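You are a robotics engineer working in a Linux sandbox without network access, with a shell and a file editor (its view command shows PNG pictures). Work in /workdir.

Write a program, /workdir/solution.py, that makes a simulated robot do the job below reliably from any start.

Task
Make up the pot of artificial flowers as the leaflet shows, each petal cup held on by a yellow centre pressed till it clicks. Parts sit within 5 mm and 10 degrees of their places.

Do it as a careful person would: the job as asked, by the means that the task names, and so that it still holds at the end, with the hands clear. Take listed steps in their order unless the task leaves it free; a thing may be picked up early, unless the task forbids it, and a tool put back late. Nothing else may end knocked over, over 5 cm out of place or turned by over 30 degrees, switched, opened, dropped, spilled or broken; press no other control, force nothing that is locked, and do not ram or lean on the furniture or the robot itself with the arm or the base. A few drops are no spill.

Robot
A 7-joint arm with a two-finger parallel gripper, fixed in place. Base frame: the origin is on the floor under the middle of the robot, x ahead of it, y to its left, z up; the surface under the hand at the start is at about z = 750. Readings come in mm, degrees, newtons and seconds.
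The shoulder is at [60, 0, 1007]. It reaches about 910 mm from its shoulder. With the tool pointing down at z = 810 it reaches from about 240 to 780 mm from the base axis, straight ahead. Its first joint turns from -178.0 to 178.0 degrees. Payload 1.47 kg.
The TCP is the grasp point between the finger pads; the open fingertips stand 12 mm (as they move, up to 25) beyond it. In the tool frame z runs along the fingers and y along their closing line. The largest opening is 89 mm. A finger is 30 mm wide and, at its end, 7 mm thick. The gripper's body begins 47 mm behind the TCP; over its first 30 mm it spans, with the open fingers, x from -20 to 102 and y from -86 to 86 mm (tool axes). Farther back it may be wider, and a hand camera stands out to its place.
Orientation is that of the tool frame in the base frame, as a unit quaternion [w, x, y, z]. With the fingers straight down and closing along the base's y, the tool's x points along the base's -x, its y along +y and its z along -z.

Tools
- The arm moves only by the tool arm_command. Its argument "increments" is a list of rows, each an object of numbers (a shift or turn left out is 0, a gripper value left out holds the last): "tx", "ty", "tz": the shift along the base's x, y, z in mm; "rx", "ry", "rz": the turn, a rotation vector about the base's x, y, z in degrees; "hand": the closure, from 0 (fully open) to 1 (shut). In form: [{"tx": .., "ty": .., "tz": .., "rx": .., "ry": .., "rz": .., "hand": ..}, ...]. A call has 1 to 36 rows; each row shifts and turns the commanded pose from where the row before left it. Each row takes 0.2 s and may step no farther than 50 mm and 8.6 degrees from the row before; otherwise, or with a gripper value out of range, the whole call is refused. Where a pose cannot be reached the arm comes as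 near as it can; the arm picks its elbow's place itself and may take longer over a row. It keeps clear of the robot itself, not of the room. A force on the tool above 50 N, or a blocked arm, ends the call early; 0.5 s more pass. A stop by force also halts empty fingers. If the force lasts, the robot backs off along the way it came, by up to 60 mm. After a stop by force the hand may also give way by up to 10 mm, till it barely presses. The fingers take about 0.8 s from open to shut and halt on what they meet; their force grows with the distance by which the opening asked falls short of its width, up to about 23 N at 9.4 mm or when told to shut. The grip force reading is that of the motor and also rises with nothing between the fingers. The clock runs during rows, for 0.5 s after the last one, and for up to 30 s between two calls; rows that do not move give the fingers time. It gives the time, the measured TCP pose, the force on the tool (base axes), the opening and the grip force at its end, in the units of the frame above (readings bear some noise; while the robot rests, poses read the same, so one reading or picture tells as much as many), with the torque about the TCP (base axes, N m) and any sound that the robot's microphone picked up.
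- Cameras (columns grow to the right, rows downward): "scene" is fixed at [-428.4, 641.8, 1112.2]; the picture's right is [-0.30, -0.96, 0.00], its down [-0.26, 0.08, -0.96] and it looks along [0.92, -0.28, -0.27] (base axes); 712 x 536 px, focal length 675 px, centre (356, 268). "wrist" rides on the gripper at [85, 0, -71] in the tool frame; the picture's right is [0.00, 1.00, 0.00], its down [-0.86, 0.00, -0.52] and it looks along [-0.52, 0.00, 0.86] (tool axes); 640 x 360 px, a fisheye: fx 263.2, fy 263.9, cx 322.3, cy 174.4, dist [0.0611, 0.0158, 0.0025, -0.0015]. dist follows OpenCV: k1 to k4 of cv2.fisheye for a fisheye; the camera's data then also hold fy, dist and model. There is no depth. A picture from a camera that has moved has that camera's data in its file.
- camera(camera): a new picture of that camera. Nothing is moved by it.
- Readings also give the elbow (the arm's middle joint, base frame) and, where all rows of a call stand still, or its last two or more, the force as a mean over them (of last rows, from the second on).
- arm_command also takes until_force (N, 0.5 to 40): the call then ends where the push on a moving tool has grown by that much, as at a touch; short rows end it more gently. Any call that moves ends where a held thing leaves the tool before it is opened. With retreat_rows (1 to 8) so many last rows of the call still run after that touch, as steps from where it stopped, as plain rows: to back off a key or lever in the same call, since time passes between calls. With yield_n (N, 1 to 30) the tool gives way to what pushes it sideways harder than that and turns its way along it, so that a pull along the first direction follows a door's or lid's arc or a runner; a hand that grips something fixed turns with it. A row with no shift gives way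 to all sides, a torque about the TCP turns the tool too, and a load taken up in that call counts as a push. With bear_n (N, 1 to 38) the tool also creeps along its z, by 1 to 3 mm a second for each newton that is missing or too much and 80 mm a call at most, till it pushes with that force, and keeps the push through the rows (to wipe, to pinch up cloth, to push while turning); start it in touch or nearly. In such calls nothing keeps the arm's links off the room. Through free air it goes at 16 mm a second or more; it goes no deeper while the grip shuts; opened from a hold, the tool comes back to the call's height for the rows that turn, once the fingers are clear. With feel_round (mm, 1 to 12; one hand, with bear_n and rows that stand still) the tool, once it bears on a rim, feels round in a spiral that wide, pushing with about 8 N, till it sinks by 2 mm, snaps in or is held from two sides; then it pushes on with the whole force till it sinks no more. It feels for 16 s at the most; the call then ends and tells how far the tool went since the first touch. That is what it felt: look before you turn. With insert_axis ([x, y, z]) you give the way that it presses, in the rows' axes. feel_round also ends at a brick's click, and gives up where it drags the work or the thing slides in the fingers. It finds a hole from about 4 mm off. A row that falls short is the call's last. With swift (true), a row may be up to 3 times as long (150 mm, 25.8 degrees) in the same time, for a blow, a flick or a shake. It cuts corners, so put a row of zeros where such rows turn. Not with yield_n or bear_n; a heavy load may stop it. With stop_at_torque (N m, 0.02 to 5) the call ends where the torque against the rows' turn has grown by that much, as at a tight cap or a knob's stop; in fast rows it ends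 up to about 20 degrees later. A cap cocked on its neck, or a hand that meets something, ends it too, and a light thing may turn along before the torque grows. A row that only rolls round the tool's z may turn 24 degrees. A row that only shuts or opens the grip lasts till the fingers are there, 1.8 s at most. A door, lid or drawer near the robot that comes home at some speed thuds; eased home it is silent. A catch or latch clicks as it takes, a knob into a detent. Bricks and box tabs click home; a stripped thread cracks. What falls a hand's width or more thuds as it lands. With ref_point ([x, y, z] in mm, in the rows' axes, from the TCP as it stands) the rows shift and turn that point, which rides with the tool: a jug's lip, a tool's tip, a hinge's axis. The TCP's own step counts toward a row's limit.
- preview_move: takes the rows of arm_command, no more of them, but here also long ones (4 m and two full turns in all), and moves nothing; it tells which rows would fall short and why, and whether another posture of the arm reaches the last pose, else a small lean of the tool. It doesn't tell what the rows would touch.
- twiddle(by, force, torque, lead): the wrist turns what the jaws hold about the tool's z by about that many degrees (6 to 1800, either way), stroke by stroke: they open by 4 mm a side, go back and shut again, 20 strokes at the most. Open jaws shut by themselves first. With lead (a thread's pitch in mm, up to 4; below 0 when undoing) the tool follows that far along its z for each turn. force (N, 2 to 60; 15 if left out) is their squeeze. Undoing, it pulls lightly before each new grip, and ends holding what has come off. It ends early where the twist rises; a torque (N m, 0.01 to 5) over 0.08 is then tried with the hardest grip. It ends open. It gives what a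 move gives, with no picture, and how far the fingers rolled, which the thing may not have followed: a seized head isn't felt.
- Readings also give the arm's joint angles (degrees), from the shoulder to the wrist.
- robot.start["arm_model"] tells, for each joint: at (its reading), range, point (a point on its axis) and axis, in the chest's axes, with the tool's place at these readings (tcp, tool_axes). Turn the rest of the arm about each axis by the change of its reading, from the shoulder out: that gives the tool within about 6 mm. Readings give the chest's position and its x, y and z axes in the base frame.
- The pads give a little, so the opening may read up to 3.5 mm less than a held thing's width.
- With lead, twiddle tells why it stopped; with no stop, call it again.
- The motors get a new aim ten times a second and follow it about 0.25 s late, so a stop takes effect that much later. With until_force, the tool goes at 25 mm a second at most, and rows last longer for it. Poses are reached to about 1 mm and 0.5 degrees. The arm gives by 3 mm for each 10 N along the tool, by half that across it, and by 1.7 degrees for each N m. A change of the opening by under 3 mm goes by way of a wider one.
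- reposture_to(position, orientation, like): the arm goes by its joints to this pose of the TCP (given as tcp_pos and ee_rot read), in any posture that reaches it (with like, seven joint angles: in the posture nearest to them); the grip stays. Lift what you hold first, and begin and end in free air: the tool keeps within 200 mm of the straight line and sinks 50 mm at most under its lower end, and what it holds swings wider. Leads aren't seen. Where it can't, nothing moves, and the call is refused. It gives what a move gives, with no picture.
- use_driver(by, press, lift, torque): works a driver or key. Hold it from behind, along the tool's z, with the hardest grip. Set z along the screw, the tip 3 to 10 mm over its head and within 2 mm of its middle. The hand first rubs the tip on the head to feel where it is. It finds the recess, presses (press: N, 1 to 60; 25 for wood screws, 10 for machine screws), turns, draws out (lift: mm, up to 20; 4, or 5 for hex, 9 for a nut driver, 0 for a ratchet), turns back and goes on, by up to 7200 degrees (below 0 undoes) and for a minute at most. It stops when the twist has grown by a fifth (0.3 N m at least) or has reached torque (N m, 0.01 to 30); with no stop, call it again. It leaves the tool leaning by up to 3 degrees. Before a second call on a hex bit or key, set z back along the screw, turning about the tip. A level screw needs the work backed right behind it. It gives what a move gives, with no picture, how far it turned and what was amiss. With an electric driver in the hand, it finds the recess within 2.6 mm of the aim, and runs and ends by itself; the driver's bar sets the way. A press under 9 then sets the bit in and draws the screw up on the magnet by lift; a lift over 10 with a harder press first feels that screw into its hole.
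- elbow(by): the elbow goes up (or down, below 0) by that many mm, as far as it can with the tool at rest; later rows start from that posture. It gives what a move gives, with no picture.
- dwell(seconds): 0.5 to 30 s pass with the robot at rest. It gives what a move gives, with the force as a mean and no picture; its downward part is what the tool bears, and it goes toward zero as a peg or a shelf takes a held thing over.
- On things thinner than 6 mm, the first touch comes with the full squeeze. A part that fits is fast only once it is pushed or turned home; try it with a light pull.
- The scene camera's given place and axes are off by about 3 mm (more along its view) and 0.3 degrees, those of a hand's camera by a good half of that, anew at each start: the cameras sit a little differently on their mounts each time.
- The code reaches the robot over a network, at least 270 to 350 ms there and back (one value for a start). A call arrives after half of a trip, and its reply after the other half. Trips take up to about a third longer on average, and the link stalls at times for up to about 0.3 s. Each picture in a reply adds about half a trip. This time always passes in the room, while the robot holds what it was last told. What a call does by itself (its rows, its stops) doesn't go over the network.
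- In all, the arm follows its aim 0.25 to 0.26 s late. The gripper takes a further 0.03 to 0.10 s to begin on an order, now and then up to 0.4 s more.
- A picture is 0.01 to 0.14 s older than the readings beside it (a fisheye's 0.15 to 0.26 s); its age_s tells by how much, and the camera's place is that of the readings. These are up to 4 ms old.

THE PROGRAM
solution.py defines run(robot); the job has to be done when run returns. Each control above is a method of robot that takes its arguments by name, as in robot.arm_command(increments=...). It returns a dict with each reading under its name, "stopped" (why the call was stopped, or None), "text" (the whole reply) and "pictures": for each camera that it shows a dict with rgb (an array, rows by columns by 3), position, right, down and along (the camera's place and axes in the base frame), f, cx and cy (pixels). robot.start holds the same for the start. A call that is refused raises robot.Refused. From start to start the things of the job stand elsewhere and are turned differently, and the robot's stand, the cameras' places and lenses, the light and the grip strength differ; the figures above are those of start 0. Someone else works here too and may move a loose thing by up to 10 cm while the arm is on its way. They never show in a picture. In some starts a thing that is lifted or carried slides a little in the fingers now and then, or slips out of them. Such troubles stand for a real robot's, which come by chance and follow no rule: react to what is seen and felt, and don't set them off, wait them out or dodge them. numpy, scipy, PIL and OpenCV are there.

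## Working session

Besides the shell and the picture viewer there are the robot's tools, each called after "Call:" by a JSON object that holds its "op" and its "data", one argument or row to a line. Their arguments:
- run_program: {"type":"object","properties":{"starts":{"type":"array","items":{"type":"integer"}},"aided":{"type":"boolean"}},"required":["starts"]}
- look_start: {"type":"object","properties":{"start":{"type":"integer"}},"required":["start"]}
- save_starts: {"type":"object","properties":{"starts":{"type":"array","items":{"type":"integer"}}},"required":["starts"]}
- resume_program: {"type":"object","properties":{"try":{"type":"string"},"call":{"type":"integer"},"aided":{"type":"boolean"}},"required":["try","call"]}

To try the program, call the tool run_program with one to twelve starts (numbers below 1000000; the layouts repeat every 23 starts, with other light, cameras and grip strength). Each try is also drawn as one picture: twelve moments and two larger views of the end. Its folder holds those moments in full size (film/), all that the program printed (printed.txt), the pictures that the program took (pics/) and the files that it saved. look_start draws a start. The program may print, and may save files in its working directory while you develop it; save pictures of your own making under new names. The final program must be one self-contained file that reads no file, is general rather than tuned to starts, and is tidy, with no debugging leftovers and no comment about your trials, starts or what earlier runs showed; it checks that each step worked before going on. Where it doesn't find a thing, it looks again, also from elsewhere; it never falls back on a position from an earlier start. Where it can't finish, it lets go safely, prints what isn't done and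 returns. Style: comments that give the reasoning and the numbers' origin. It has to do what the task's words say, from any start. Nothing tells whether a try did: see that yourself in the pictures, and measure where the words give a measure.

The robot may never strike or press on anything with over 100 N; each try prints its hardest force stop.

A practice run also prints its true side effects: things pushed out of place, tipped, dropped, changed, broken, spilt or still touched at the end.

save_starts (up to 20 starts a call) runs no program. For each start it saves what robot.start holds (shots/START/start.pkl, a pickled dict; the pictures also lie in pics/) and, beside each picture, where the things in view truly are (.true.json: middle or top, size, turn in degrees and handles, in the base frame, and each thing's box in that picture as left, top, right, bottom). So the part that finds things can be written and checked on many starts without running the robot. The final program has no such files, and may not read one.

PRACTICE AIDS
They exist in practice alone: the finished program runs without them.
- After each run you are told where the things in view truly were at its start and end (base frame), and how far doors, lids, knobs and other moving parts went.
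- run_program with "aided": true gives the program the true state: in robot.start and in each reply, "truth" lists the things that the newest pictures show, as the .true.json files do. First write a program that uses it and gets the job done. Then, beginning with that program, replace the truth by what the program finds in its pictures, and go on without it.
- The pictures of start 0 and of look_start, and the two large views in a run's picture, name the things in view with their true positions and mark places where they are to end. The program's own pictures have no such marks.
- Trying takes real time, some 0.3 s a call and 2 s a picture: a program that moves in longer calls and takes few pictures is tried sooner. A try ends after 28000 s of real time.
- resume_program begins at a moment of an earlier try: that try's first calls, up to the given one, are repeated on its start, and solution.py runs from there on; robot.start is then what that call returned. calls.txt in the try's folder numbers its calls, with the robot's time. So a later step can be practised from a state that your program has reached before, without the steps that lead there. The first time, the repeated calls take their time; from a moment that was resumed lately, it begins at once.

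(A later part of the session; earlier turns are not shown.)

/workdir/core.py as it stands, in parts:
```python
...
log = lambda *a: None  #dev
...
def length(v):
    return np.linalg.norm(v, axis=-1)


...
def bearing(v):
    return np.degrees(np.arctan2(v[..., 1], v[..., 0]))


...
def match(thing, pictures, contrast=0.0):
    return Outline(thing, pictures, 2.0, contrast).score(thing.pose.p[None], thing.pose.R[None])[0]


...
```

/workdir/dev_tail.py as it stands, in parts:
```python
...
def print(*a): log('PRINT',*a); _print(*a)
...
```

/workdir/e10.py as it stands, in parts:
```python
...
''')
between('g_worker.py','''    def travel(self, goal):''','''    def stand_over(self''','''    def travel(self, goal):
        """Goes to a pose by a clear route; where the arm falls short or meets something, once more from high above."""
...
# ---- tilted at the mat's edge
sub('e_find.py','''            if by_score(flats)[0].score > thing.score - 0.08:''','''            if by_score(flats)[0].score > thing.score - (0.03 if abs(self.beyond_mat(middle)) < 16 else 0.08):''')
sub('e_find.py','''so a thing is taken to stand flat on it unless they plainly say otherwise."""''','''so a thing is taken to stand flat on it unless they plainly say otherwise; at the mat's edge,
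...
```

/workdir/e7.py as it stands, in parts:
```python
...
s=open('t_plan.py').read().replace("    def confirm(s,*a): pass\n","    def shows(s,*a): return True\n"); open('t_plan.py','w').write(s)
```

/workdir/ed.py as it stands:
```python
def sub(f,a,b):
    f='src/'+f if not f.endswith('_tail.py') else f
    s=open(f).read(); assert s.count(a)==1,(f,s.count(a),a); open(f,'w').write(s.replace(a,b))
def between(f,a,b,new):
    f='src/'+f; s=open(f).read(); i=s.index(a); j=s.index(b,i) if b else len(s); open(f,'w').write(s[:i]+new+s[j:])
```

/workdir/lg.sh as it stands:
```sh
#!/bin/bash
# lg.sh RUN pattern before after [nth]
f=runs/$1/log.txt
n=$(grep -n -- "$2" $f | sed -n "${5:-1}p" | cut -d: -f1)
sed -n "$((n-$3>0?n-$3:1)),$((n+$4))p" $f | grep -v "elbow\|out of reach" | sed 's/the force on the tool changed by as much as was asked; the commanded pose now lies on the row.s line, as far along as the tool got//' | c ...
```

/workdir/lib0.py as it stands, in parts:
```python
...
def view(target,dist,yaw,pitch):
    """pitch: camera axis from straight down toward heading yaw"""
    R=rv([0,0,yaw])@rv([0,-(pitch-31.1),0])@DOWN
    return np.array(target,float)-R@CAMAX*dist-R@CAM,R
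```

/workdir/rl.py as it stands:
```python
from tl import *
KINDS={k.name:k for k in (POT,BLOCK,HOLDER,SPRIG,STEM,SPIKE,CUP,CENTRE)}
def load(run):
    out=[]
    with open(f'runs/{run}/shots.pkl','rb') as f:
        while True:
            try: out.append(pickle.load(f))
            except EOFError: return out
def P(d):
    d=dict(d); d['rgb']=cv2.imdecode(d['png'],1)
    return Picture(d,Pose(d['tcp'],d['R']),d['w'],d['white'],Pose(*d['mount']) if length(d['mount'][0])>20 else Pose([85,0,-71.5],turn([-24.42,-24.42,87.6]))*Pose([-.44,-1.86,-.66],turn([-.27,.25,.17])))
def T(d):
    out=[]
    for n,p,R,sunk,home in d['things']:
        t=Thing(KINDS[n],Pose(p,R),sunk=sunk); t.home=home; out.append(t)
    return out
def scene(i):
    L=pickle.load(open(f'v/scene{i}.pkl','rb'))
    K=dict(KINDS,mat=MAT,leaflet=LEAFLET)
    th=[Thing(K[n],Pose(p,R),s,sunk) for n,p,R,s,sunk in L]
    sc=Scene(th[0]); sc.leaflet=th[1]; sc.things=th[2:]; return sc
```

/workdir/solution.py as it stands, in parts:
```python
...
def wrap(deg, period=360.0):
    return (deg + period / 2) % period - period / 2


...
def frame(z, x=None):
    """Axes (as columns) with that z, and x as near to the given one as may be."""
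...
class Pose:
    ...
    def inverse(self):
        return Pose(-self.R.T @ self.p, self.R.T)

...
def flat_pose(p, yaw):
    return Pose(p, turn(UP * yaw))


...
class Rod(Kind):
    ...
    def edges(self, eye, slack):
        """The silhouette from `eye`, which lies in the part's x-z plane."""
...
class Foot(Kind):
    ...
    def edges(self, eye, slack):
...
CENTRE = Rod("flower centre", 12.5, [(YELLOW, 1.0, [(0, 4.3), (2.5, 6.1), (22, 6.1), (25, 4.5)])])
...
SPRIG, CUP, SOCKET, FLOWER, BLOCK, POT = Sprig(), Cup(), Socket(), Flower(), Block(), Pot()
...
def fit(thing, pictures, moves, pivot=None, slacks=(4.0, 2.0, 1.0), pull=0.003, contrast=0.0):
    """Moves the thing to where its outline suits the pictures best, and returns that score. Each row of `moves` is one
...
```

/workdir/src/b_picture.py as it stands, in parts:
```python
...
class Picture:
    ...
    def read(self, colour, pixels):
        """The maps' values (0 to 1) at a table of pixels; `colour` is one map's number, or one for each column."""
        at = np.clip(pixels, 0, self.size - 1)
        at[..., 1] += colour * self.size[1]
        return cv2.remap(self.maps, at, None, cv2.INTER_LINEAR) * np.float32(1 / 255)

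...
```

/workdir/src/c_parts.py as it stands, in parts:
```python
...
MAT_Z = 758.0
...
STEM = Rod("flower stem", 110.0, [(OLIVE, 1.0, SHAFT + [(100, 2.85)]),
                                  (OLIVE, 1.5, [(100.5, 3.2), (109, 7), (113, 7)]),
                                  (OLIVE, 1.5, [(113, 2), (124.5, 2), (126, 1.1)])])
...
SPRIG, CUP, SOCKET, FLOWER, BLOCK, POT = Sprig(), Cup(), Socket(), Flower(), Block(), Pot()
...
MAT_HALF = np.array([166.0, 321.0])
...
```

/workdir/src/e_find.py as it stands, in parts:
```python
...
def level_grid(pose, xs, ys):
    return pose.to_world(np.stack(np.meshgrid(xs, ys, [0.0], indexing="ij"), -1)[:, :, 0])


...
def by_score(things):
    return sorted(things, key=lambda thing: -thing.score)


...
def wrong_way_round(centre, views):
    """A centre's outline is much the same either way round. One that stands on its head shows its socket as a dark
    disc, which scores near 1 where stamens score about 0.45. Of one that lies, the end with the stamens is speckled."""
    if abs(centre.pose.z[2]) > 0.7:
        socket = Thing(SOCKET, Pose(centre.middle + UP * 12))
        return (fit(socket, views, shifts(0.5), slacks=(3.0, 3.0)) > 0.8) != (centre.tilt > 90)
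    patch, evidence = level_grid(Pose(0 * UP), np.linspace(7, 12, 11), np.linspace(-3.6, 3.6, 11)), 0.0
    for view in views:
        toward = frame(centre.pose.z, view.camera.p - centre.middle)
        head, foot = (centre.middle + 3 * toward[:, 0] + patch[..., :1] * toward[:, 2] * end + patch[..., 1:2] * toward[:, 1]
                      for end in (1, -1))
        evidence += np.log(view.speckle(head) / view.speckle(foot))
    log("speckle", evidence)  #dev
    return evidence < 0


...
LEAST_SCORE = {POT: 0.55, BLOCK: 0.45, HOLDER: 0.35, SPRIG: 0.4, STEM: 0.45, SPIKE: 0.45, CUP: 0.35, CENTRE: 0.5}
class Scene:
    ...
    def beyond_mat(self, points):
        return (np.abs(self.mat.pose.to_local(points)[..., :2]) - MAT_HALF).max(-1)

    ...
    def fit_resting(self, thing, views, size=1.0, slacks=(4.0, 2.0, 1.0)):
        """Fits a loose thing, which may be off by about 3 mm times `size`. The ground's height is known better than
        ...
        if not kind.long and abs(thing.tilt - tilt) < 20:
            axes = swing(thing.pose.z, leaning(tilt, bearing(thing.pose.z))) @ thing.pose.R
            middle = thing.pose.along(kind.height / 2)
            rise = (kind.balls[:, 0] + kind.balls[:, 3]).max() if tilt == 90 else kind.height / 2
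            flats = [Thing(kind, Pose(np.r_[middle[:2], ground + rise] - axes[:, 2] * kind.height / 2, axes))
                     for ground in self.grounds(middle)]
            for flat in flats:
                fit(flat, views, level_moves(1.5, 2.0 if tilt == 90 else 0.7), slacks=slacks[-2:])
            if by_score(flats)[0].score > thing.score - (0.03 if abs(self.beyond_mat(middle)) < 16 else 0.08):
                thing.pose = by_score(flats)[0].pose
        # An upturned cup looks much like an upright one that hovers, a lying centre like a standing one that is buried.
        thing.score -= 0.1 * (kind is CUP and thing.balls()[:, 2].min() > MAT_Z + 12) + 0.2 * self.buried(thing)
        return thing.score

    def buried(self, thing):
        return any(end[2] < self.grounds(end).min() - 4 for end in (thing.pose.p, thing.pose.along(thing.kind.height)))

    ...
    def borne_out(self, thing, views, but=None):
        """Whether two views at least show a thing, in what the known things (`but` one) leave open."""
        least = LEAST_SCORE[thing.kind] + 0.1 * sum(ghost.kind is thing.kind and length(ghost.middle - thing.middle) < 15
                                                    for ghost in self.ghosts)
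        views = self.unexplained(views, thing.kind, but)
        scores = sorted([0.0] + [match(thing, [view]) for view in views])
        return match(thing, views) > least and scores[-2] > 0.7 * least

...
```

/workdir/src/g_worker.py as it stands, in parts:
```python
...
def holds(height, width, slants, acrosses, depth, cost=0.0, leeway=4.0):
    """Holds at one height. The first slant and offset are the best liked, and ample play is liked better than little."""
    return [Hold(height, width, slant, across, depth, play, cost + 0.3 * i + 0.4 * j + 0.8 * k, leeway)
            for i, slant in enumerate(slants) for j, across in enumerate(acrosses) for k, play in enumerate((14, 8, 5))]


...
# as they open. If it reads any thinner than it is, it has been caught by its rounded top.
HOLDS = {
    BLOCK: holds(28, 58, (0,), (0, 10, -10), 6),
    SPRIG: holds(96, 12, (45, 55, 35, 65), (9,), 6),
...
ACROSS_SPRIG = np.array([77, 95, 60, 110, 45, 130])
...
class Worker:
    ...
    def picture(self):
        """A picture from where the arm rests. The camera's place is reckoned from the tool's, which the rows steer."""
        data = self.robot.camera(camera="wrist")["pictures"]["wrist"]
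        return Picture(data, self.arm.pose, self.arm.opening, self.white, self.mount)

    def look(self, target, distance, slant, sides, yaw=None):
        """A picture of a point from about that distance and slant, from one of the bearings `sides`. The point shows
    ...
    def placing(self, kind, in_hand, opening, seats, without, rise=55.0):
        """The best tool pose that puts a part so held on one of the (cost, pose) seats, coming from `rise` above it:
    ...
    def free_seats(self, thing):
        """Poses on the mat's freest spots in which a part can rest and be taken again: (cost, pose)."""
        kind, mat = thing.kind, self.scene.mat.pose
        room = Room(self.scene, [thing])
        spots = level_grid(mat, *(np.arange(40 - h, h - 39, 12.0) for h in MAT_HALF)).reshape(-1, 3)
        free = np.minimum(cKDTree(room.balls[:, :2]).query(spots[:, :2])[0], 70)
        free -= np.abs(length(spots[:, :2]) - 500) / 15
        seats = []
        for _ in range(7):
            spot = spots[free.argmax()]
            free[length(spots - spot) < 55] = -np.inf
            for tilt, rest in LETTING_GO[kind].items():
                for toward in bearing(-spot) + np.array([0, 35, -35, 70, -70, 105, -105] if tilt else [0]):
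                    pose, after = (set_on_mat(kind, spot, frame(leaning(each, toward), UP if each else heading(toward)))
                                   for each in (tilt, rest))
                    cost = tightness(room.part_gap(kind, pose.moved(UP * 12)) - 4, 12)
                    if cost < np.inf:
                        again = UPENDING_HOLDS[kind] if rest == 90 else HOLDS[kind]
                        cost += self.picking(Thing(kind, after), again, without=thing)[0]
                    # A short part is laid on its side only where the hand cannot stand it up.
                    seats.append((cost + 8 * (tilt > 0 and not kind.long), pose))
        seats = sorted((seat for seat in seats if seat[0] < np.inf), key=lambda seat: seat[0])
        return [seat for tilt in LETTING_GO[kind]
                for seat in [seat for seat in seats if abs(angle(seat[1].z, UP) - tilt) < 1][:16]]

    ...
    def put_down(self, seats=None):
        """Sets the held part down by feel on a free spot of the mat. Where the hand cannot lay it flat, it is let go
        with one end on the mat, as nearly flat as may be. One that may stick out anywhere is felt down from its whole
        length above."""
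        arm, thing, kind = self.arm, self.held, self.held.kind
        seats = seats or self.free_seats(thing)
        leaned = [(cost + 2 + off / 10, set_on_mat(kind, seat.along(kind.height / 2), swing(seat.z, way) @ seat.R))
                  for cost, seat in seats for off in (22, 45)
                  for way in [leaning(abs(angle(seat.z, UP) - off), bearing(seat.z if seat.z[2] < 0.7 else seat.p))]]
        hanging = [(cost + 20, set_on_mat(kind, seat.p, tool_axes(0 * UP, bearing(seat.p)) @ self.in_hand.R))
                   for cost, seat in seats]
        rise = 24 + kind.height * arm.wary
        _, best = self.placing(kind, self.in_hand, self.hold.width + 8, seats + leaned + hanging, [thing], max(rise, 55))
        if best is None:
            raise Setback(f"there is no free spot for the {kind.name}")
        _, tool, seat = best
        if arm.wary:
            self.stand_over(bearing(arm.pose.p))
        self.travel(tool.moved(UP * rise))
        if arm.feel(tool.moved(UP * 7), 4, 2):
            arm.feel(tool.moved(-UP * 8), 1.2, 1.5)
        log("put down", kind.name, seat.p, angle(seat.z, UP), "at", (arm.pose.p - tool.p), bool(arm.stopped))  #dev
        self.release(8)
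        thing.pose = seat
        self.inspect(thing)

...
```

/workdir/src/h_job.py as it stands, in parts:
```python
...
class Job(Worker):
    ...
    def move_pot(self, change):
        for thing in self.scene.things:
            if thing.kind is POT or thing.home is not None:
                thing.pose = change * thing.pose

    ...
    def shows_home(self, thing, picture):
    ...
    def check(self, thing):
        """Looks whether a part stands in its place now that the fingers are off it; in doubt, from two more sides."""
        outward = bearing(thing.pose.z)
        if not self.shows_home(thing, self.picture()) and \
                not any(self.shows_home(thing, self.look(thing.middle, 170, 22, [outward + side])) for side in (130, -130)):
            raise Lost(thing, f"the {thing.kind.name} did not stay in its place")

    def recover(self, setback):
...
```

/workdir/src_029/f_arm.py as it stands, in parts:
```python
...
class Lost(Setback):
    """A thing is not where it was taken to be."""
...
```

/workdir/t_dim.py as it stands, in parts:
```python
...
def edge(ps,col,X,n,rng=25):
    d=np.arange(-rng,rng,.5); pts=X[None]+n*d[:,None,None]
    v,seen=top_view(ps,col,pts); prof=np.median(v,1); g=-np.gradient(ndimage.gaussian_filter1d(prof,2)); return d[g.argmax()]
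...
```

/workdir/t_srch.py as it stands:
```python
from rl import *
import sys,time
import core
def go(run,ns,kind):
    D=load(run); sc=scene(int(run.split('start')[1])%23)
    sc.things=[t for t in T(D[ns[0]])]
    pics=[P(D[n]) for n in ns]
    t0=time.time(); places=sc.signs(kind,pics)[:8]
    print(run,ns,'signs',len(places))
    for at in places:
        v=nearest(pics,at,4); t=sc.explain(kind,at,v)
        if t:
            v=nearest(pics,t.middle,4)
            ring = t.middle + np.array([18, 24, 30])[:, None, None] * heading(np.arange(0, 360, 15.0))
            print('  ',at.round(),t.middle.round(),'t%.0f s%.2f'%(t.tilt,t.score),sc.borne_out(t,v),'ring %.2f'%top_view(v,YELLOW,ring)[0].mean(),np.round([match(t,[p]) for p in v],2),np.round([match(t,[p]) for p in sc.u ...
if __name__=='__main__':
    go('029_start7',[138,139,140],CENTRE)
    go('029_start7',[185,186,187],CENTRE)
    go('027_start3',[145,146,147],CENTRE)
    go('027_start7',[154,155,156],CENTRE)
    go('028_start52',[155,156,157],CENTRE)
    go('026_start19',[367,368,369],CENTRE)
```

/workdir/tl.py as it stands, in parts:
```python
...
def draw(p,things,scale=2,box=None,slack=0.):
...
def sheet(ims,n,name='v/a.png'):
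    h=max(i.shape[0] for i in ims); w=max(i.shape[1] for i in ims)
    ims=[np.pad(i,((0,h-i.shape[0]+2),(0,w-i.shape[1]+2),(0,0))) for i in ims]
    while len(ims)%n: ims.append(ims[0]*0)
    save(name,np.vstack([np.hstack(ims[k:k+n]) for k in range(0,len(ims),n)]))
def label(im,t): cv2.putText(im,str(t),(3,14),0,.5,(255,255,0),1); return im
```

View /workdir/v/a.png

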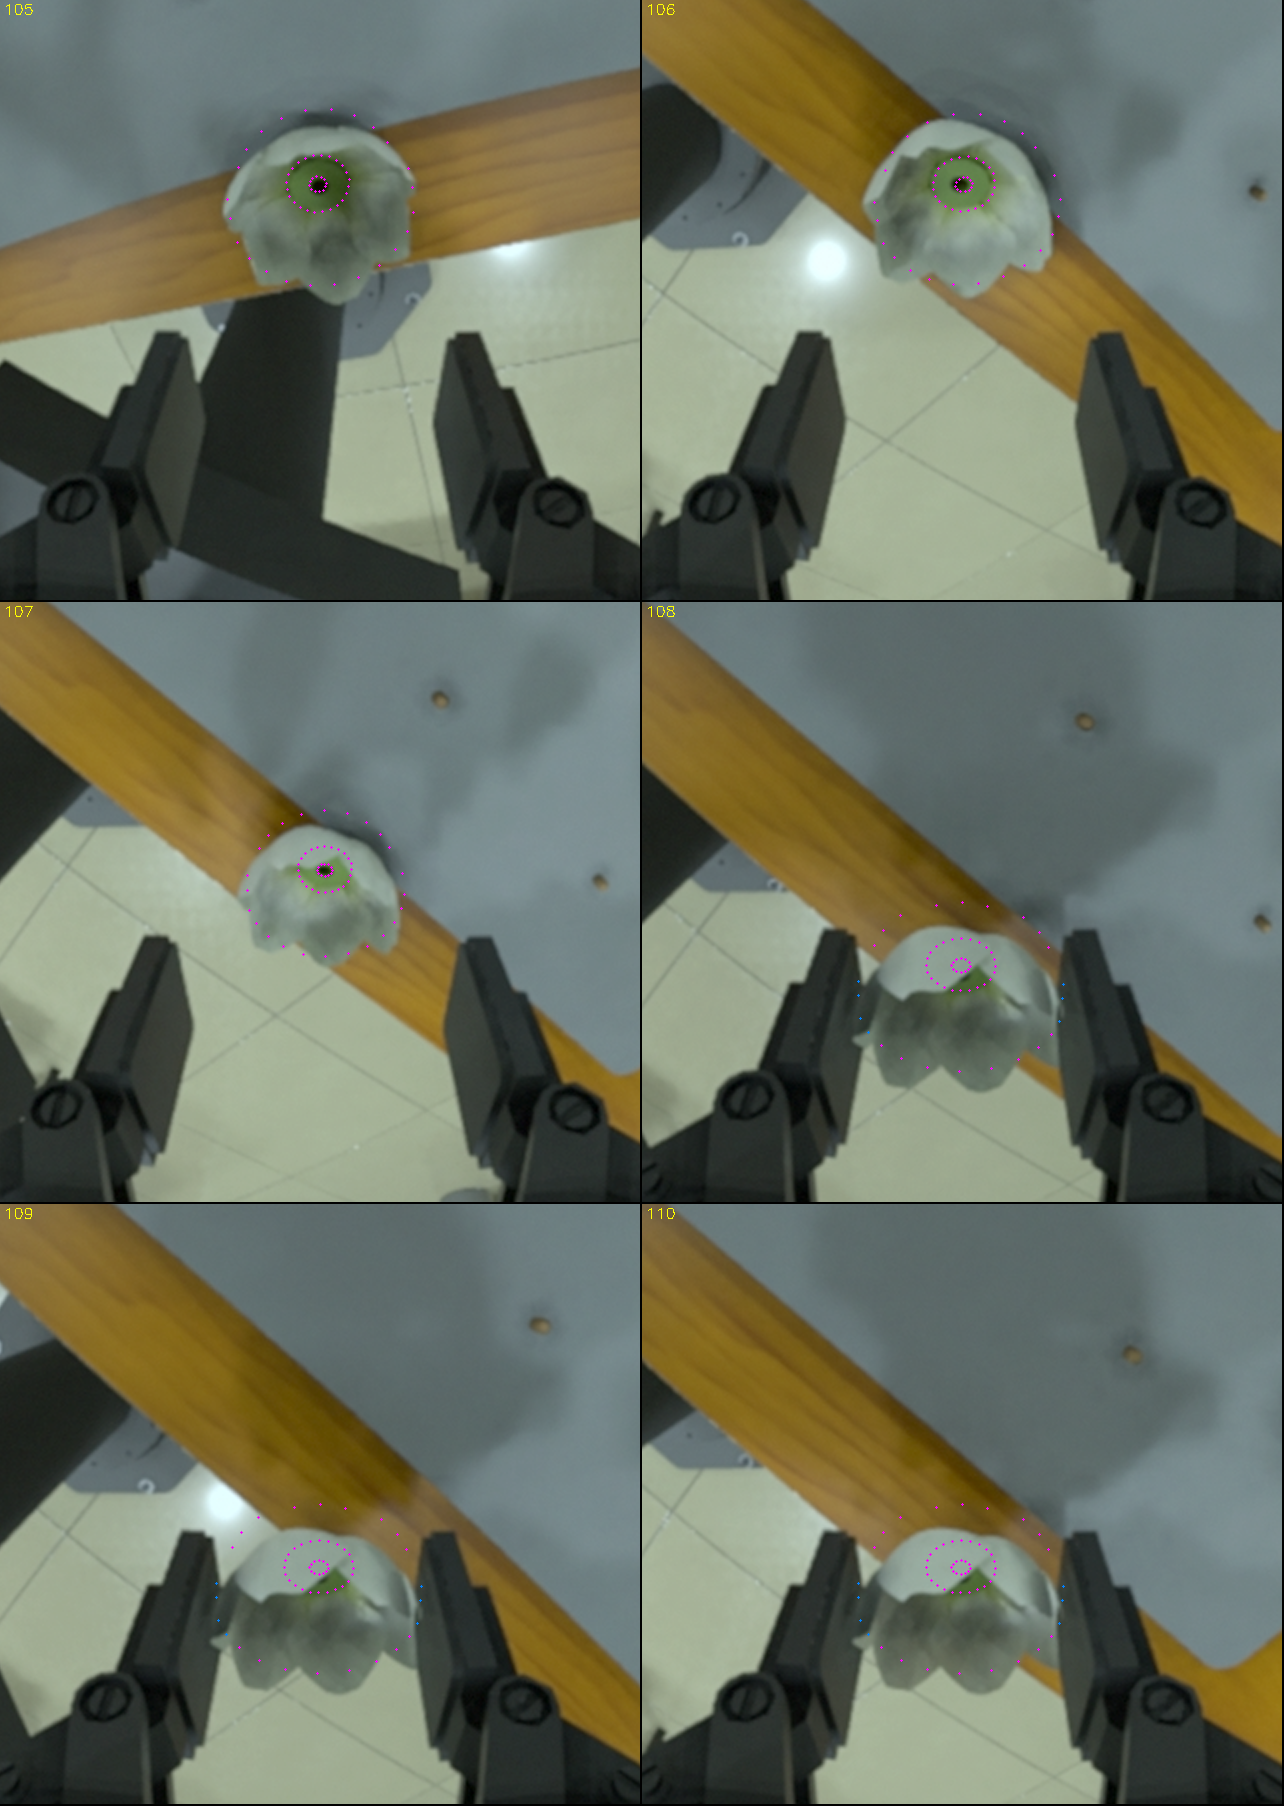

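```bash
cd /workdir && python - <<'E'
from ed import *
sub('e_find.py','''            if by_score(flats)[0].score > thing.score - (0.03 if abs(self.beyond_mat(middle)) < 16 else 0.08):
                thing.pose = by_score(flats)[0].pose
''','''            least = thing.score - (0.03 if abs(self.beyond_mat(middle)) < 16 else 0.08)
            log("flat", thing, *flats, self.beyond_mat(middle), [self.in_mat(flat) for flat in flats]) if kind is CUP and abs(self.beyond_mat(middle)) < 25 else 0  #dev
            flats = [flat for flat in by_score(flats) if flat.score > least and not self.in_mat(flat)]
            thing.pose = (flats + [thing])[0].pose
''')
sub('e_find.py','''    def buried(self, thing):
''','''    def in_mat(self, thing):
        """Whether a cup would cut into the mat by over 2 mm; the other parts' sides are too steep to rest on its edge."""
        balls = thing.balls()
        depths = np.minimum(MAT_Z - balls[:, 2], -self.beyond_mat(balls[:, :3])) + balls[:, 3]
        return thing.kind is CUP and depths.max() > 3

    def buried(self, thing):
''')
E
python build.py; cat > t_edge.py <<'E'
from rl import *
import glob,re
def lg(*a):
    if a[0]=='flat': print('     ',['t%.0f b%.0f s%.2f z%.1f'%(t.tilt,bearing(t.pose.z),t.score,t.pose.p[2]) for t in a[1:-2]],round(float(a[-2]),1),a[-1])
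core.log=lg
for f in sorted(glob.glob('runs/02[489]_*/log.txt')):
    run=f.split('/')[1]; st=int(run.split('start')[1]); sc=scene(st%23); D=None
    L=open(f).read().splitlines()
    for i,l in enumerate(L):
        m=re.match(r'c\d+ p(\d+) inspect <cup \[([^\]]*)\] t([\d.]+) b\S+ s([\d.]+)',l)
        if m and float(m[4])>.3 and abs(sc.beyond_mat(np.array(m[2].split(),float))-8)<16:
            n=int(m[1]); D=D or load(run)
            t=min([t for t in T(D[n+1]) if t.kind is CUP],key=lambda t:length(t.middle-np.array(m[2].split(),float)))
            held=next((x for x in L[i:i+12] if 'held <cup' in x),'')
            print(run,n,'was t',m[3],'held',re.findall(r'turn [\d.]+|shows [\d.]+',held),'mat yaw %.0f'%sc.mat.pose.yaw)
            sc.fit_resting(t,[P(D[n-1]),P(D[n])])
E
python t_edge.py
```

```text
2220 lines
024_start11 77 was t 0.0 held ['turn 0.10', 'shows 0.50'] mat yaw 45
      ['t4 b11 s0.54 z760.8', 't0 b-169 s0.47 z750.0', 't0 b-169 s0.53 z758.0'] -4.7 [np.True_, np.False_]
024_start11 107 was t 9.2 held ['turn 0.29', 'shows 0.48'] mat yaw 45
      ['t9 b-129 s0.55 z751.3', 't0 b50 s0.52 z750.0'] 14.4 [np.True_]
024_start12 99 was t 0.0 held ['turn 0.22', 'shows 0.49'] mat yaw 45
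      ['t5 b56 s0.58 z759.0', 't0 b-124 s0.44 z750.0', 't0 b-124 s0.57 z758.0'] -5.4 [np.True_, np.False_]
024_start14 88 was t 8.5 held ['turn 11.57', 'shows 0.58'] mat yaw 0
      ['t10 b4 s0.57 z759.9', 't0 b-176 s0.43 z750.0', 't0 b-176 s0.55 z758.0'] -5.4 [np.True_, np.False_]
024_start14 96 was t 11.9 held ['turn 0.35', 'shows 0.52'] mat yaw 0
      ['t12 b145 s0.53 z752.9', 't0 b-34 s0.48 z750.0'] 13.3 [np.True_]
024_start32 96 was t 11.8 held ['turn 0.18', 'shows 0.53'] mat yaw 47
      ['t11 b-94 s0.60 z751.3', 't0 b85 s0.56 z750.0'] 9.8 [np.True_]
028_start48 102 was t 32.9 held ['turn 0.08', 'shows 0.52'] mat yaw 1
028_start52 100 was t 0.0 held ['turn 0.27', 'shows 0.34'] mat yaw 45
028_start62 102 was t 0.0 held ['turn 0.14', 'shows 0.54'] mat yaw 46
      ['t1 b-171 s0.58 z750.0', 't0 b9 s0.59 z750.0'] 15.2 [np.True_]
029_start11 83 was t 0.0 held ['turn 0.22', 'shows 0.51'] mat yaw 45
      ['t7 b55 s0.53 z758.9', 't0 b-125 s0.40 z750.0', 't0 b-125 s0.50 z758.0'] -4.6 [np.True_, np.False_]
029_start11 107 was t 0.0 held ['turn 8.52', 'shows 0.34'] mat yaw 45
      ['t6 b-129 s0.56 z751.8', 't0 b51 s0.56 z750.0'] 13.5 [np.True_]
029_start12 166 was t 0.0 held ['turn 0.27', 'shows 0.50'] mat yaw 45
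      ['t7 b47 s0.55 z758.2', 't0 b-133 s0.55 z758.0'] -6.1 [np.False_]
029_start14 112 was t 0.0 held ['turn 0.16', 'shows 0.59'] mat yaw 0
      ['t10 b-21 s0.50 z759.4', 't0 b159 s0.35 z750.0', 't0 b159 s0.49 z758.0'] -6.2 [np.True_, np.False_]
029_start14 120 was t 0.0 held ['turn 13.24', 'shows 0.17'] mat yaw 0
      ['t9 b123 s0.52 z750.9', 't0 b-57 s0.48 z750.0'] 13.1 [np.True_]
029_start9 106 was t 0.0 held ['turn 0.14', 'shows 0.24'] mat yaw 47
      ['t9 b-105 s0.57 z751.2', 't0 b75 s0.53 z750.0'] 9.1 [np.True_]
```

```bash
cd /workdir && python - <<'E'
from ed import *
sub('e_find.py','cut into the mat by over 2 mm','cut into the mat by over 3 mm')
sub('g_worker.py','''        spots = level_grid(mat, *(np.arange(40 - h, h - 39, 12.0) for h in MAT_HALF)).reshape(-1, 3)
''','''        # A long part whose place in the fingers is in doubt may topple any way, and must not reach the table's edge.
        spans = MAT_HALF - (100 if kind.long and self.arm.wary else 40)
        spots = level_grid(mat, *(np.arange(-span, span + 1, 12.0) for span in spans)).reshape(-1, 3)
''')
E
python build.py; grep -n "p12[0-9] \|p13[0-3] " runs/029_start5/log.txt | grep -v "elbow\|out of reach" | cut -d: -f2- | cut -c1-150 | head -30;  python t_show.py 029_start5 b160,40,480,340,2 123d 126d 129d
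```

```text
2222 lines
c385 p120 held <cup [488.2 470.0 967.8] t19.6 b44 s0.43> foot [-0.5 0.0 -0.5] turn 0.48 (0.43 0.42) shows 0.43
c385 p120 stem <stem [464.1 445.4 868.7] t18.8 b41 s0.88> tip moved [1.4 -1.8 0.4] (0.98 0.94 0.00)
c389 p120 push petal cup foot [-0.1 -0.8 1.4] force [0.8 0.8 -1.0] True ()
c393 p121 stem <flower [464.2 445.8 868.6] t19.2 b42 s0.56> tip moved [0.2 0.9 -0.3] (0.36)
c393 p121 == petal cup (0 1)
c397 p123 inspect <cup [448.5 135.8 770.0] t0.0 b-148 s0.54> moved [-0.0 -0.1 0.0] scores (0.51 0.53)
c397 p123 fetch <cup [448.5 135.8 770.0] t0.0 b-148 s0.54> cost 0.68 0.65 (0.12 0.06 6.14)
c400 p124 pregrasp <cup [448.5 135.8 770.0] t0.0 b-148 s0.54> scores (0.51 0.53 0.49)
c402 p124 grasp (17 0 0 10 14) width 47.00 force [0.3 -1.1 0.5] err [0.8 0.1 -0.6]
c404 p125 held <cup [449.5 135.2 797.6] t0.2 b-18 s0.50> foot [-0.8 0.7 -0.8] turn 0.12 (0.50 0.51) shows 0.50
c410 p128 held <cup [394.7 470.9 978.8] t21.0 b135 s0.48> foot [3.8 -0.3 -10.3] turn 1.95 (0.29 0.48) shows 0.48
c410 p128 stem <stem [418.2 446.1 868.2] t18.7 b135 s0.88> tip moved [0.3 -0.6 -0.0] (0.96 0.97 0.96)
c411 p128 push petal cup foot [0.9 0.4 19.5] force [-0.6 0.6 -0.5] True ()
c418 p131 held <cup [394.5 470.8 968.2] t18.8 b136 s0.49> foot [0.2 0.0 0.2] turn 0.21 (0.49 0.48) shows 0.49
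c418 p131 stem <stem [418.2 446.0 868.4] t18.5 b135 s0.89> tip moved [0.1 -0.4 0.3] (0.96 0.98 0.98)
c419 p131 push petal cup foot [-0.2 0.5 18.8] force [-0.8 -0.1 -0.8] True ()
```

View /workdir/v/a.png

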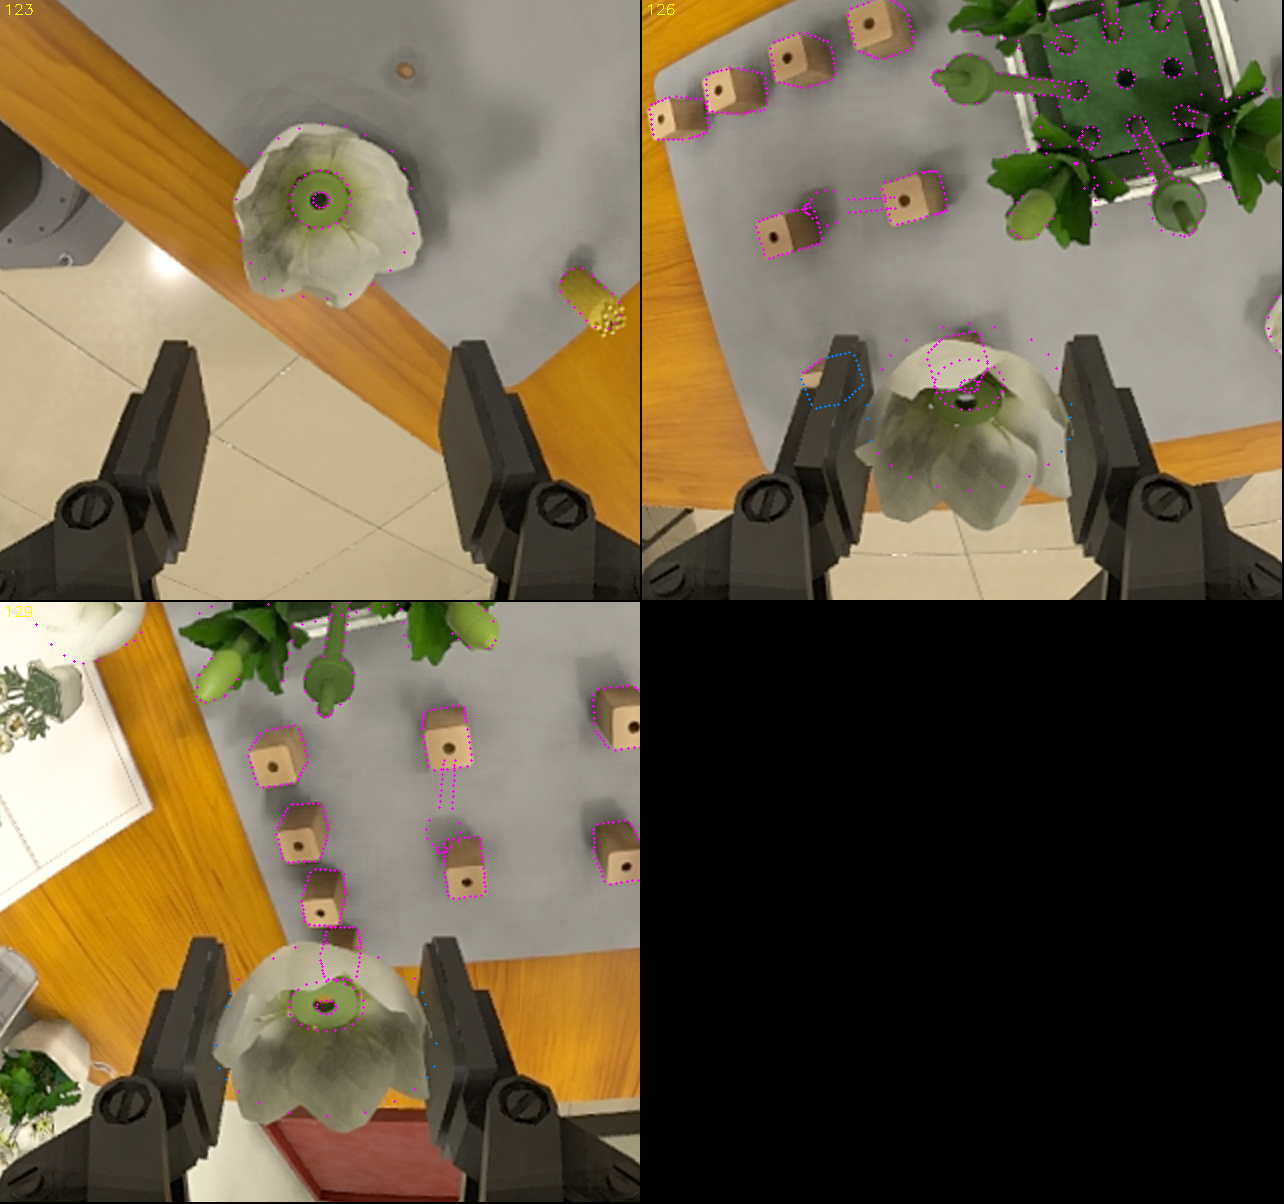

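```bash
cd /workdir && cat build.py; cat ed.py; python -m pyflakes --version; for f in src/*.py; do awk -v f=$f 'length($0)>120 && !/#dev/ {print f":"NR": "$0}' $f; done
```

```text
import glob,sys
src=''.join(open(f).read() for f in sorted(glob.glob('/workdir/src/*.py')))
open('/workdir/core.py','w').write(src)
if len(sys.argv)>1:
    if sys.argv[1]=='dev': src+=open('/workdir/dev_tail.py').read()
    else: src=''.join(l for l in src.splitlines(True) if not l.rstrip().endswith('#dev'))
    open('/workdir/solution.py','w').write(src)
print(len(src.splitlines()),'lines')
def sub(f,a,b):
    f='src/'+f if not f.endswith('_tail.py') else f
    s=open(f).read(); assert s.count(a)==1,(f,s.count(a),a); open(f,'w').write(s.replace(a,b))
def between(f,a,b,new):
    f='src/'+f; s=open(f).read(); i=s.index(a); j=s.index(b,i) if b else len(s); open(f,'w').write(s[:i]+new+s[j:])
src/b_picture.py:130:         """How much fine detail shows at a table of points: the brightness's Hessian, which is blind to straight edges."""
src/e_find.py:60:     """Most of a rod's outline also suits one that has slid along itself or lies the other way round; the best of these."""
src/e_find.py:78:         head, foot = (centre.middle + 3 * toward[:, 0] + patch[..., :1] * toward[:, 2] * end + patch[..., 1:2] * toward[:, 1]
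src/e_find.py:201:             if other.score > thing.score + 0.02 and fit(other, views, moves / 2, slacks=slacks[-2:]) > thing.score + 0.04:
src/e_find.py:221:         """Whether a cup would cut into the mat by over 3 mm; the other parts' sides are too steep to rest on its edge."""
src/e_find.py:246:         least = LEAST_SCORE[thing.kind] + 0.1 * sum(ghost.kind is thing.kind and length(ghost.middle - thing.middle) < 15
src/e_find.py:283:         self.things += [thing for thing in by_score(tries) if not self.buried(thing) and self.borne_out(thing, views)][:1]
src/f_arm.py:101:     """Moves and readings. `aim` is the commanded pose, from which the robot counts its rows; `pose` the measured one."""
src/g_worker.py:20:     """Holds at one height. The first slant and offset are the best liked, and ample play is liked better than little."""
src/g_worker.py:25: # To be put in, a part is held near its top, so that the fingers stay above what is in the pot already, and with its foot
src/g_worker.py:44:             holds(96, 12, side * ACROSS_SPRIG[:-1], (side * 10,), 5) + holds(36, 6, side * ACROSS_SPRIG, (side * -11,), 4)
src/g_worker.py:45:             + holds(26, 6, side * ACROSS_SPRIG, (side * -10, 0), 4, 0.3) + holds(26, 6, side * ACROSS_SPRIG, (side * 10,), 4, 4.0)
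src/g_worker.py:251:             slant, toward, sides = (30 if kind.long or kind is CENTRE else 20), bearing(thing.middle), ([0, 180], [90, 270])
src/g_worker.py:398:         """Draws the held part out of its holder, or lifts it the way that clears its neighbours best until it is free."""
src/g_worker.py:496:         _, best = self.placing(kind, self.in_hand, self.hold.width + 8, seats + leaned + hanging, [thing], max(rise, 55))
src/h_job.py:21:         """Where to try, in the tool's x and y: on the spot, then round it; first along x, where the camera is least sure."""
src/h_job.py:214:         self.move_pot(flat_pose(found.pose.p, pot.pose.yaw + wrap(found.pose.yaw - pot.pose.yaw, 90)) * pot.pose.inverse())
src/h_job.py:316:         """Takes the held part to its place, and tries until it is home. After a miss it may have slid in the fingers."""
src/h_job.py:349:                 not any(self.shows_home(thing, self.look(thing.middle, 170, 22, [outward + side])) for side in (130, -130)):
python3.13: No module named pyflakes
```

```bash
cd /workdir && python - <<'E'
from ed import *
sub('b_picture.py','''"""How much fine detail shows at a table of points: the brightness's Hessian, which is blind to straight edges."""''','''"""How much fine detail shows at a table of points: the brightness's Hessian, blind to straight edges."""''')
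sub('e_find.py','''    """Most of a rod's outline also suits one that has slid along itself or lies the other way round; the best of these."""''','''    """Most of a rod's outline also suits it slid along itself or the other way round. Returns the best of these."""''')
sub('e_find.py','''        toward = frame(centre.pose.z, view.camera.p - centre.middle)
        head, foot = (centre.middle + 3 * toward[:, 0] + patch[..., :1] * toward[:, 2] * end + patch[..., 1:2] * toward[:, 1]
                      for end in (1, -1))
''','''        near, across, along = frame(centre.pose.z, view.camera.p - centre.middle).T
        head, foot = (centre.middle + 3 * near + patch[..., :1] * along * end + patch[..., 1:2] * across
                      for end in (1, -1))
''')
sub('e_find.py','''            if other.score > thing.score + 0.02 and fit(other, views, moves / 2, slacks=slacks[-2:]) > thing.score + 0.04:
                thing.pose, thing.score = other.pose, other.score
''','''            if other.score > thing.score + 0.02:
                fit(other, views, moves / 2, slacks=slacks[-2:])
            if other.score > thing.score + 0.04:
                thing.pose, thing.score = other.pose, other.score
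''')
sub('e_find.py','''"""Whether a cup would cut into the mat by over 3 mm; the other parts' sides are too steep to rest on its edge."""''','''"""Whether a cup would cut over 3 mm into the mat. Other parts' sides are too steep to rest on its edge."""''')
sub('e_find.py','''        """Whether two views at least show a thing, in what the known things (`but` one) leave open."""
        least = LEAST_SCORE[thing.kind] + 0.1 * sum(ghost.kind is thing.kind and length(ghost.middle - thing.middle) < 15
                                                    for ghost in self.ghosts)
''','''        """Whether two views at least show a thing, in what the known things (`but` one) leave open. Where one was
        sought in vain before, it has to show better."""
        ghosts = sum(ghost.kind is thing.kind and length(ghost.middle - thing.middle) < 15 for ghost in self.ghosts)
        least = LEAST_SCORE[thing.kind] + 0.1 * ghosts
''')
sub('e_find.py','''        self.things += [thing for thing in by_score(tries) if not self.buried(thing) and self.borne_out(thing, views)][:1]
''','''        self.things += by_score(each for each in tries if not self.buried(each) and self.borne_out(each, views))[:1]
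''')
sub('f_arm.py','''"""Moves and readings. `aim` is the commanded pose, from which the robot counts its rows; `pose` the measured one."""''','''"""Moves and readings. `aim` is the commanded pose, from which the rows count; `pose` is the measured one."""''')
sub('g_worker.py','''"""Holds at one height. The first slant and offset are the best liked, and ample play is liked better than little."""''','''"""Holds at one height. The first slant and offset are the best liked, and ample play is better than little."""''')
between('g_worker.py','# To be put in, a part is held','HOLDS = {\n    BLOCK: holds(28','''# To be put in, a part is held near its top, so that the fingers stay above what is in the pot already, and with its
# foot in the camera's view. The steep slants serve for stems and spikes that lie. A centre is pinched with a corner of
# the pads: their whole width would wedge in the cup's rim as they open. If it reads any thinner than it is, it has been
# caught by its rounded top.
''')
sub('g_worker.py','''            holds(96, 12, side * ACROSS_SPRIG[:-1], (side * 10,), 5) + holds(36, 6, side * ACROSS_SPRIG, (side * -11,), 4)
            + holds(26, 6, side * ACROSS_SPRIG, (side * -10, 0), 4, 0.3) + holds(26, 6, side * ACROSS_SPRIG, (side * 10,), 4, 4.0)
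''','''            holds(96, 12, side * ACROSS_SPRIG[:-1], (side * 10,), 5)
            + holds(36, 6, side * ACROSS_SPRIG, (side * -11,), 4)
            + holds(26, 6, side * ACROSS_SPRIG, (side * -10, 0), 4, 0.3)
            + holds(26, 6, side * ACROSS_SPRIG, (side * 10,), 4, 4.0)
''')
sub('g_worker.py','''            slant, toward, sides = (30 if kind.long or kind is CENTRE else 20), bearing(thing.middle), ([0, 180], [90, 270])
''','''            toward = bearing(thing.middle)
            slant, sides = (30 if kind.long or kind is CENTRE else 20), ([0, 180], [90, 270])
''')
sub('g_worker.py','''"""Draws the held part out of its holder, or lifts it the way that clears its neighbours best until it is free."""''','''"""Draws the held part out of its holder, or lifts it free the way that clears its neighbours best."""''')
sub('g_worker.py','''        rise = 24 + kind.height * arm.wary
        _, best = self.placing(kind, self.in_hand, self.hold.width + 8, seats + leaned + hanging, [thing], max(rise, 55))
''','''        rise, seats = 24 + kind.height * arm.wary, seats + leaned + hanging
        _, best = self.placing(kind, self.in_hand, self.hold.width + 8, seats, [thing], max(rise, 55))
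''')
sub('h_job.py','''"""Where to try, in the tool's x and y: on the spot, then round it; first along x, where the camera is least sure."""''','''"""Where to try, in the tool's x and y: on the spot, then round it, first along x. The camera is least sure
        of that direction."""''')
sub('h_job.py','''        self.move_pot(flat_pose(found.pose.p, pot.pose.yaw + wrap(found.pose.yaw - pot.pose.yaw, 90)) * pot.pose.inverse())
''','''        yaw = pot.pose.yaw + wrap(found.pose.yaw - pot.pose.yaw, POT.symmetry)
        self.move_pot(flat_pose(found.pose.p, yaw) * pot.pose.inverse())
''')
sub('h_job.py','''"""Takes the held part to its place, and tries until it is home. After a miss it may have slid in the fingers."""''','''"""Takes the held part to its place and tries until it is home. A miss may mean that it has slid."""''')
sub('h_job.py','''        outward = bearing(thing.pose.z)
        if not self.shows_home(thing, self.picture()) and \\
                not any(self.shows_home(thing, self.look(thing.middle, 170, 22, [outward + side])) for side in (130, -130)):
            raise Lost(thing, f"the {thing.kind.name} did not stay in its place")
''','''        if self.shows_home(thing, self.picture()):
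            return
        for side in bearing(thing.pose.z) + np.array([130, -130]):
            if self.shows_home(thing, self.look(thing.middle, 170, 22, [side])):
                return
        raise Lost(thing, f"the {thing.kind.name} did not stay in its place")
''')
E
for f in src/*.py; do awk -v f=$f 'length($0)>120 && !/#dev/ {print f":"NR": "$0}' $f; done; python build.py final; python - <<'E'
import ast,re,collections
src=open('/workdir/solution.py').read(); t=ast.parse(src)
names=collections.Counter(re.findall(r'[A-Za-z_]\w*',src))
defs=[n.name for n in ast.walk(t) if isinstance(n,(ast.FunctionDef,ast.ClassDef))]+[n.id for n in ast.walk(t) if isinstance(n,ast.Name) and isinstance(n.ctx,ast.Store)]+[n.attr for n in ast.walk(t) if isinstance(n,ast.Attribute) and isinstance(n.ctx,ast.Store)]
print('once:',sorted({d for d in defs if names[d]==1}))
for f in ast.walk(t):
    if isinstance(f,ast.FunctionDef):
        st={n.id for n in ast.walk(f) if isinstance(n,ast.Name) and isinstance(n.ctx,ast.Store)}|{a.arg for a in f.args.args}
        ld={n.id for n in ast.walk(f) if isinstance(n,ast.Name) and isinstance(n.ctx,ast.Load)}
        if st-ld-{'_','self'}: print(f.name,st-ld-{'_','self'})
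print('log' ,re.findall(r'.*[^.]\blog\(.*',src))
E
```

```text
2206 lines
once: ['__mul__', 'run']
edges {'slack', 'eye'}
edges {'eye'}
edges {'eye'}
log []
```

```bash
cd /workdir && W=170 ./lg.sh 029_start1 "stem is not where" 14 8 1; python - <<'E'
from rl import *
D=load('029_start1')
for n in (60,66,70,80,85,90,100,120): print(n,[(t['centre'],t.get('tilt')) for t in D[n]['truth'] or [] if 'flower stem' in t['name']])
sc=scene(1); print(sc.mat.pose.p,sc.mat.pose.yaw,[t.pose.p for t in T(D[85]) if t.kind is POT])
E
```

```text
c262 p74 == flower stem (-1 0)
c266 p76 inspect <stem [543.9 152.7 824.1] t0.6 b76 s0.75> moved [-0.2 0.4 -0.7] scores (0.78 0.78)
c266 p76 fetch <stem [543.9 152.7 824.1] t0.6 b76 s0.75> cost 0.63 0.50 (7.50 0.15)
c269 p77 pregrasp <stem [543.9 152.7 824.1] t0.6 b76 s0.75> scores (0.78 0.78 0.77)
c272 p77 grasp (110 0 0 12 14) width 14.00 force [-0.2 0.2 -0.1] err [0.7 0.6 0.3]
c275 p78 held <stem [519.3 154.9 873.2] t1.0 b-52 s0.57> foot [-1.9 -0.9 0.1] turn 1.14 (0.57 0.56) shows 0.47
c277 p79 track <holes [484.1 -17.8 819.0] t0.0 b28 s1.00> [0.3 -0.4 0.0] -0.08 0.99 3
c279 p79 push flower stem foot [0.3 -0.3 0.7] force [0.1 -0.5 0.0] True ()
c283 p80 check <stem [455.6 -32.4 868.4] t18.8 b-152 s0.97> [0.2 0.3 0.1]
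c283 p80 == flower stem (0 -1)
c287 p82 inspect <stem [476.8 255.8 764.0] t93.8 b105 s0.52> moved [0.1 -0.6 0.0] scores (0.54 0.50)
c287 p82 fetch <stem [476.8 255.8 764.0] t93.8 b105 s0.52> cost 8.27 0.54 (7.72)
c290 p83 pregrasp <stem [476.8 255.8 764.0] t93.8 b105 s0.52> scores (0.54 0.50 0.00)
c295 p85 inspect <stem [476.8 255.8 764.1] t93.8 b105 s0.00> moved [0.0 -0.0 -0.0] scores (0.00 0.00)
c295 p85 PRINT Setback: the flower stem is not where it was taken to be.
c309 p91 leaning 13
c309 p91 tries <stem [381.9 461.5 793.1] t127.3 b131 s0.32> <stem [380.7 461.8 793.2] t128.5 b130 s0.29> <stem [375.0 457.8 754.8] t88.1 b120 s0.26>
c327 p99 search
c327 p99 stock
c327 p99 == flower stem (0 -1)
60 [([543.0, 98.0, 825.0], 0), ([544.0, 153.0, 825.0], 0), ([513.0, -2.0, 870.0], 19), ([546.0, 263.0, 825.0], 0)]
66 [([464.0, 304.0, 761.0], 94), ([544.0, 153.0, 825.0], 0), ([513.0, -2.0, 870.0], 19), ([546.0, 263.0, 825.0], 0)]
70 [([464.0, 304.0, 761.0], 94), ([544.0, 153.0, 825.0], 0), ([513.0, -2.0, 870.0], 19), ([546.0, 263.0, 825.0], 0)]
80 [([464.0, 304.0, 761.0], 94), ([456.0, -33.0, 870.0], 19), ([512.0, -2.0, 870.0], 19), ([470.0, 10.0, 870.0], 19)]
85 [([376.0, 455.0, 755.0], 88), ([456.0, -33.0, 870.0], 19), ([512.0, -2.0, 870.0], 19), ([470.0, 10.0, 870.0], 19)]
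90 [([376.0, 455.0, 755.0], 88), ([456.0, -33.0, 870.0], 19), ([512.0, -2.0, 870.0], 19), ([470.0, 10.0, 870.0], 19)]
100 [([376.0, 455.0, 755.0], 88), ([456.0, -33.0, 870.0], 19), ([512.0, -2.0, 870.0], 19), ([470.0, 10.0, 870.0], 19)]
120 [([376.0, 455.0, 755.0], 88), ([456.0, -33.0, 870.0], 19), ([512.0, -2.0, 870.0], 19), ([470.0, 10.0, 870.0], 19)]
[427.50803264 -19.89073533 758.        ] -1.4690481603292735 [array([483.80035232, -17.36394115, 758.        ])]
```

```bash
cd /workdir && python build.py >/dev/null; python - <<'E'
from t_srch import *
go('029_start1',[86,87,88],STEM)
go('029_start1',list(range(86,100)),STEM)
D=load('029_start1')
sheet([label(draw(P(D[n]),[],1),n) for n in (82,86,87,88)],2)
E
```

```text
029_start1 [86, 87, 88] signs 0
029_start1 [86, 87, 88, 89, 90, 91, 92, 93, 94, 95, 96, 97, 98, 99] signs 0
```

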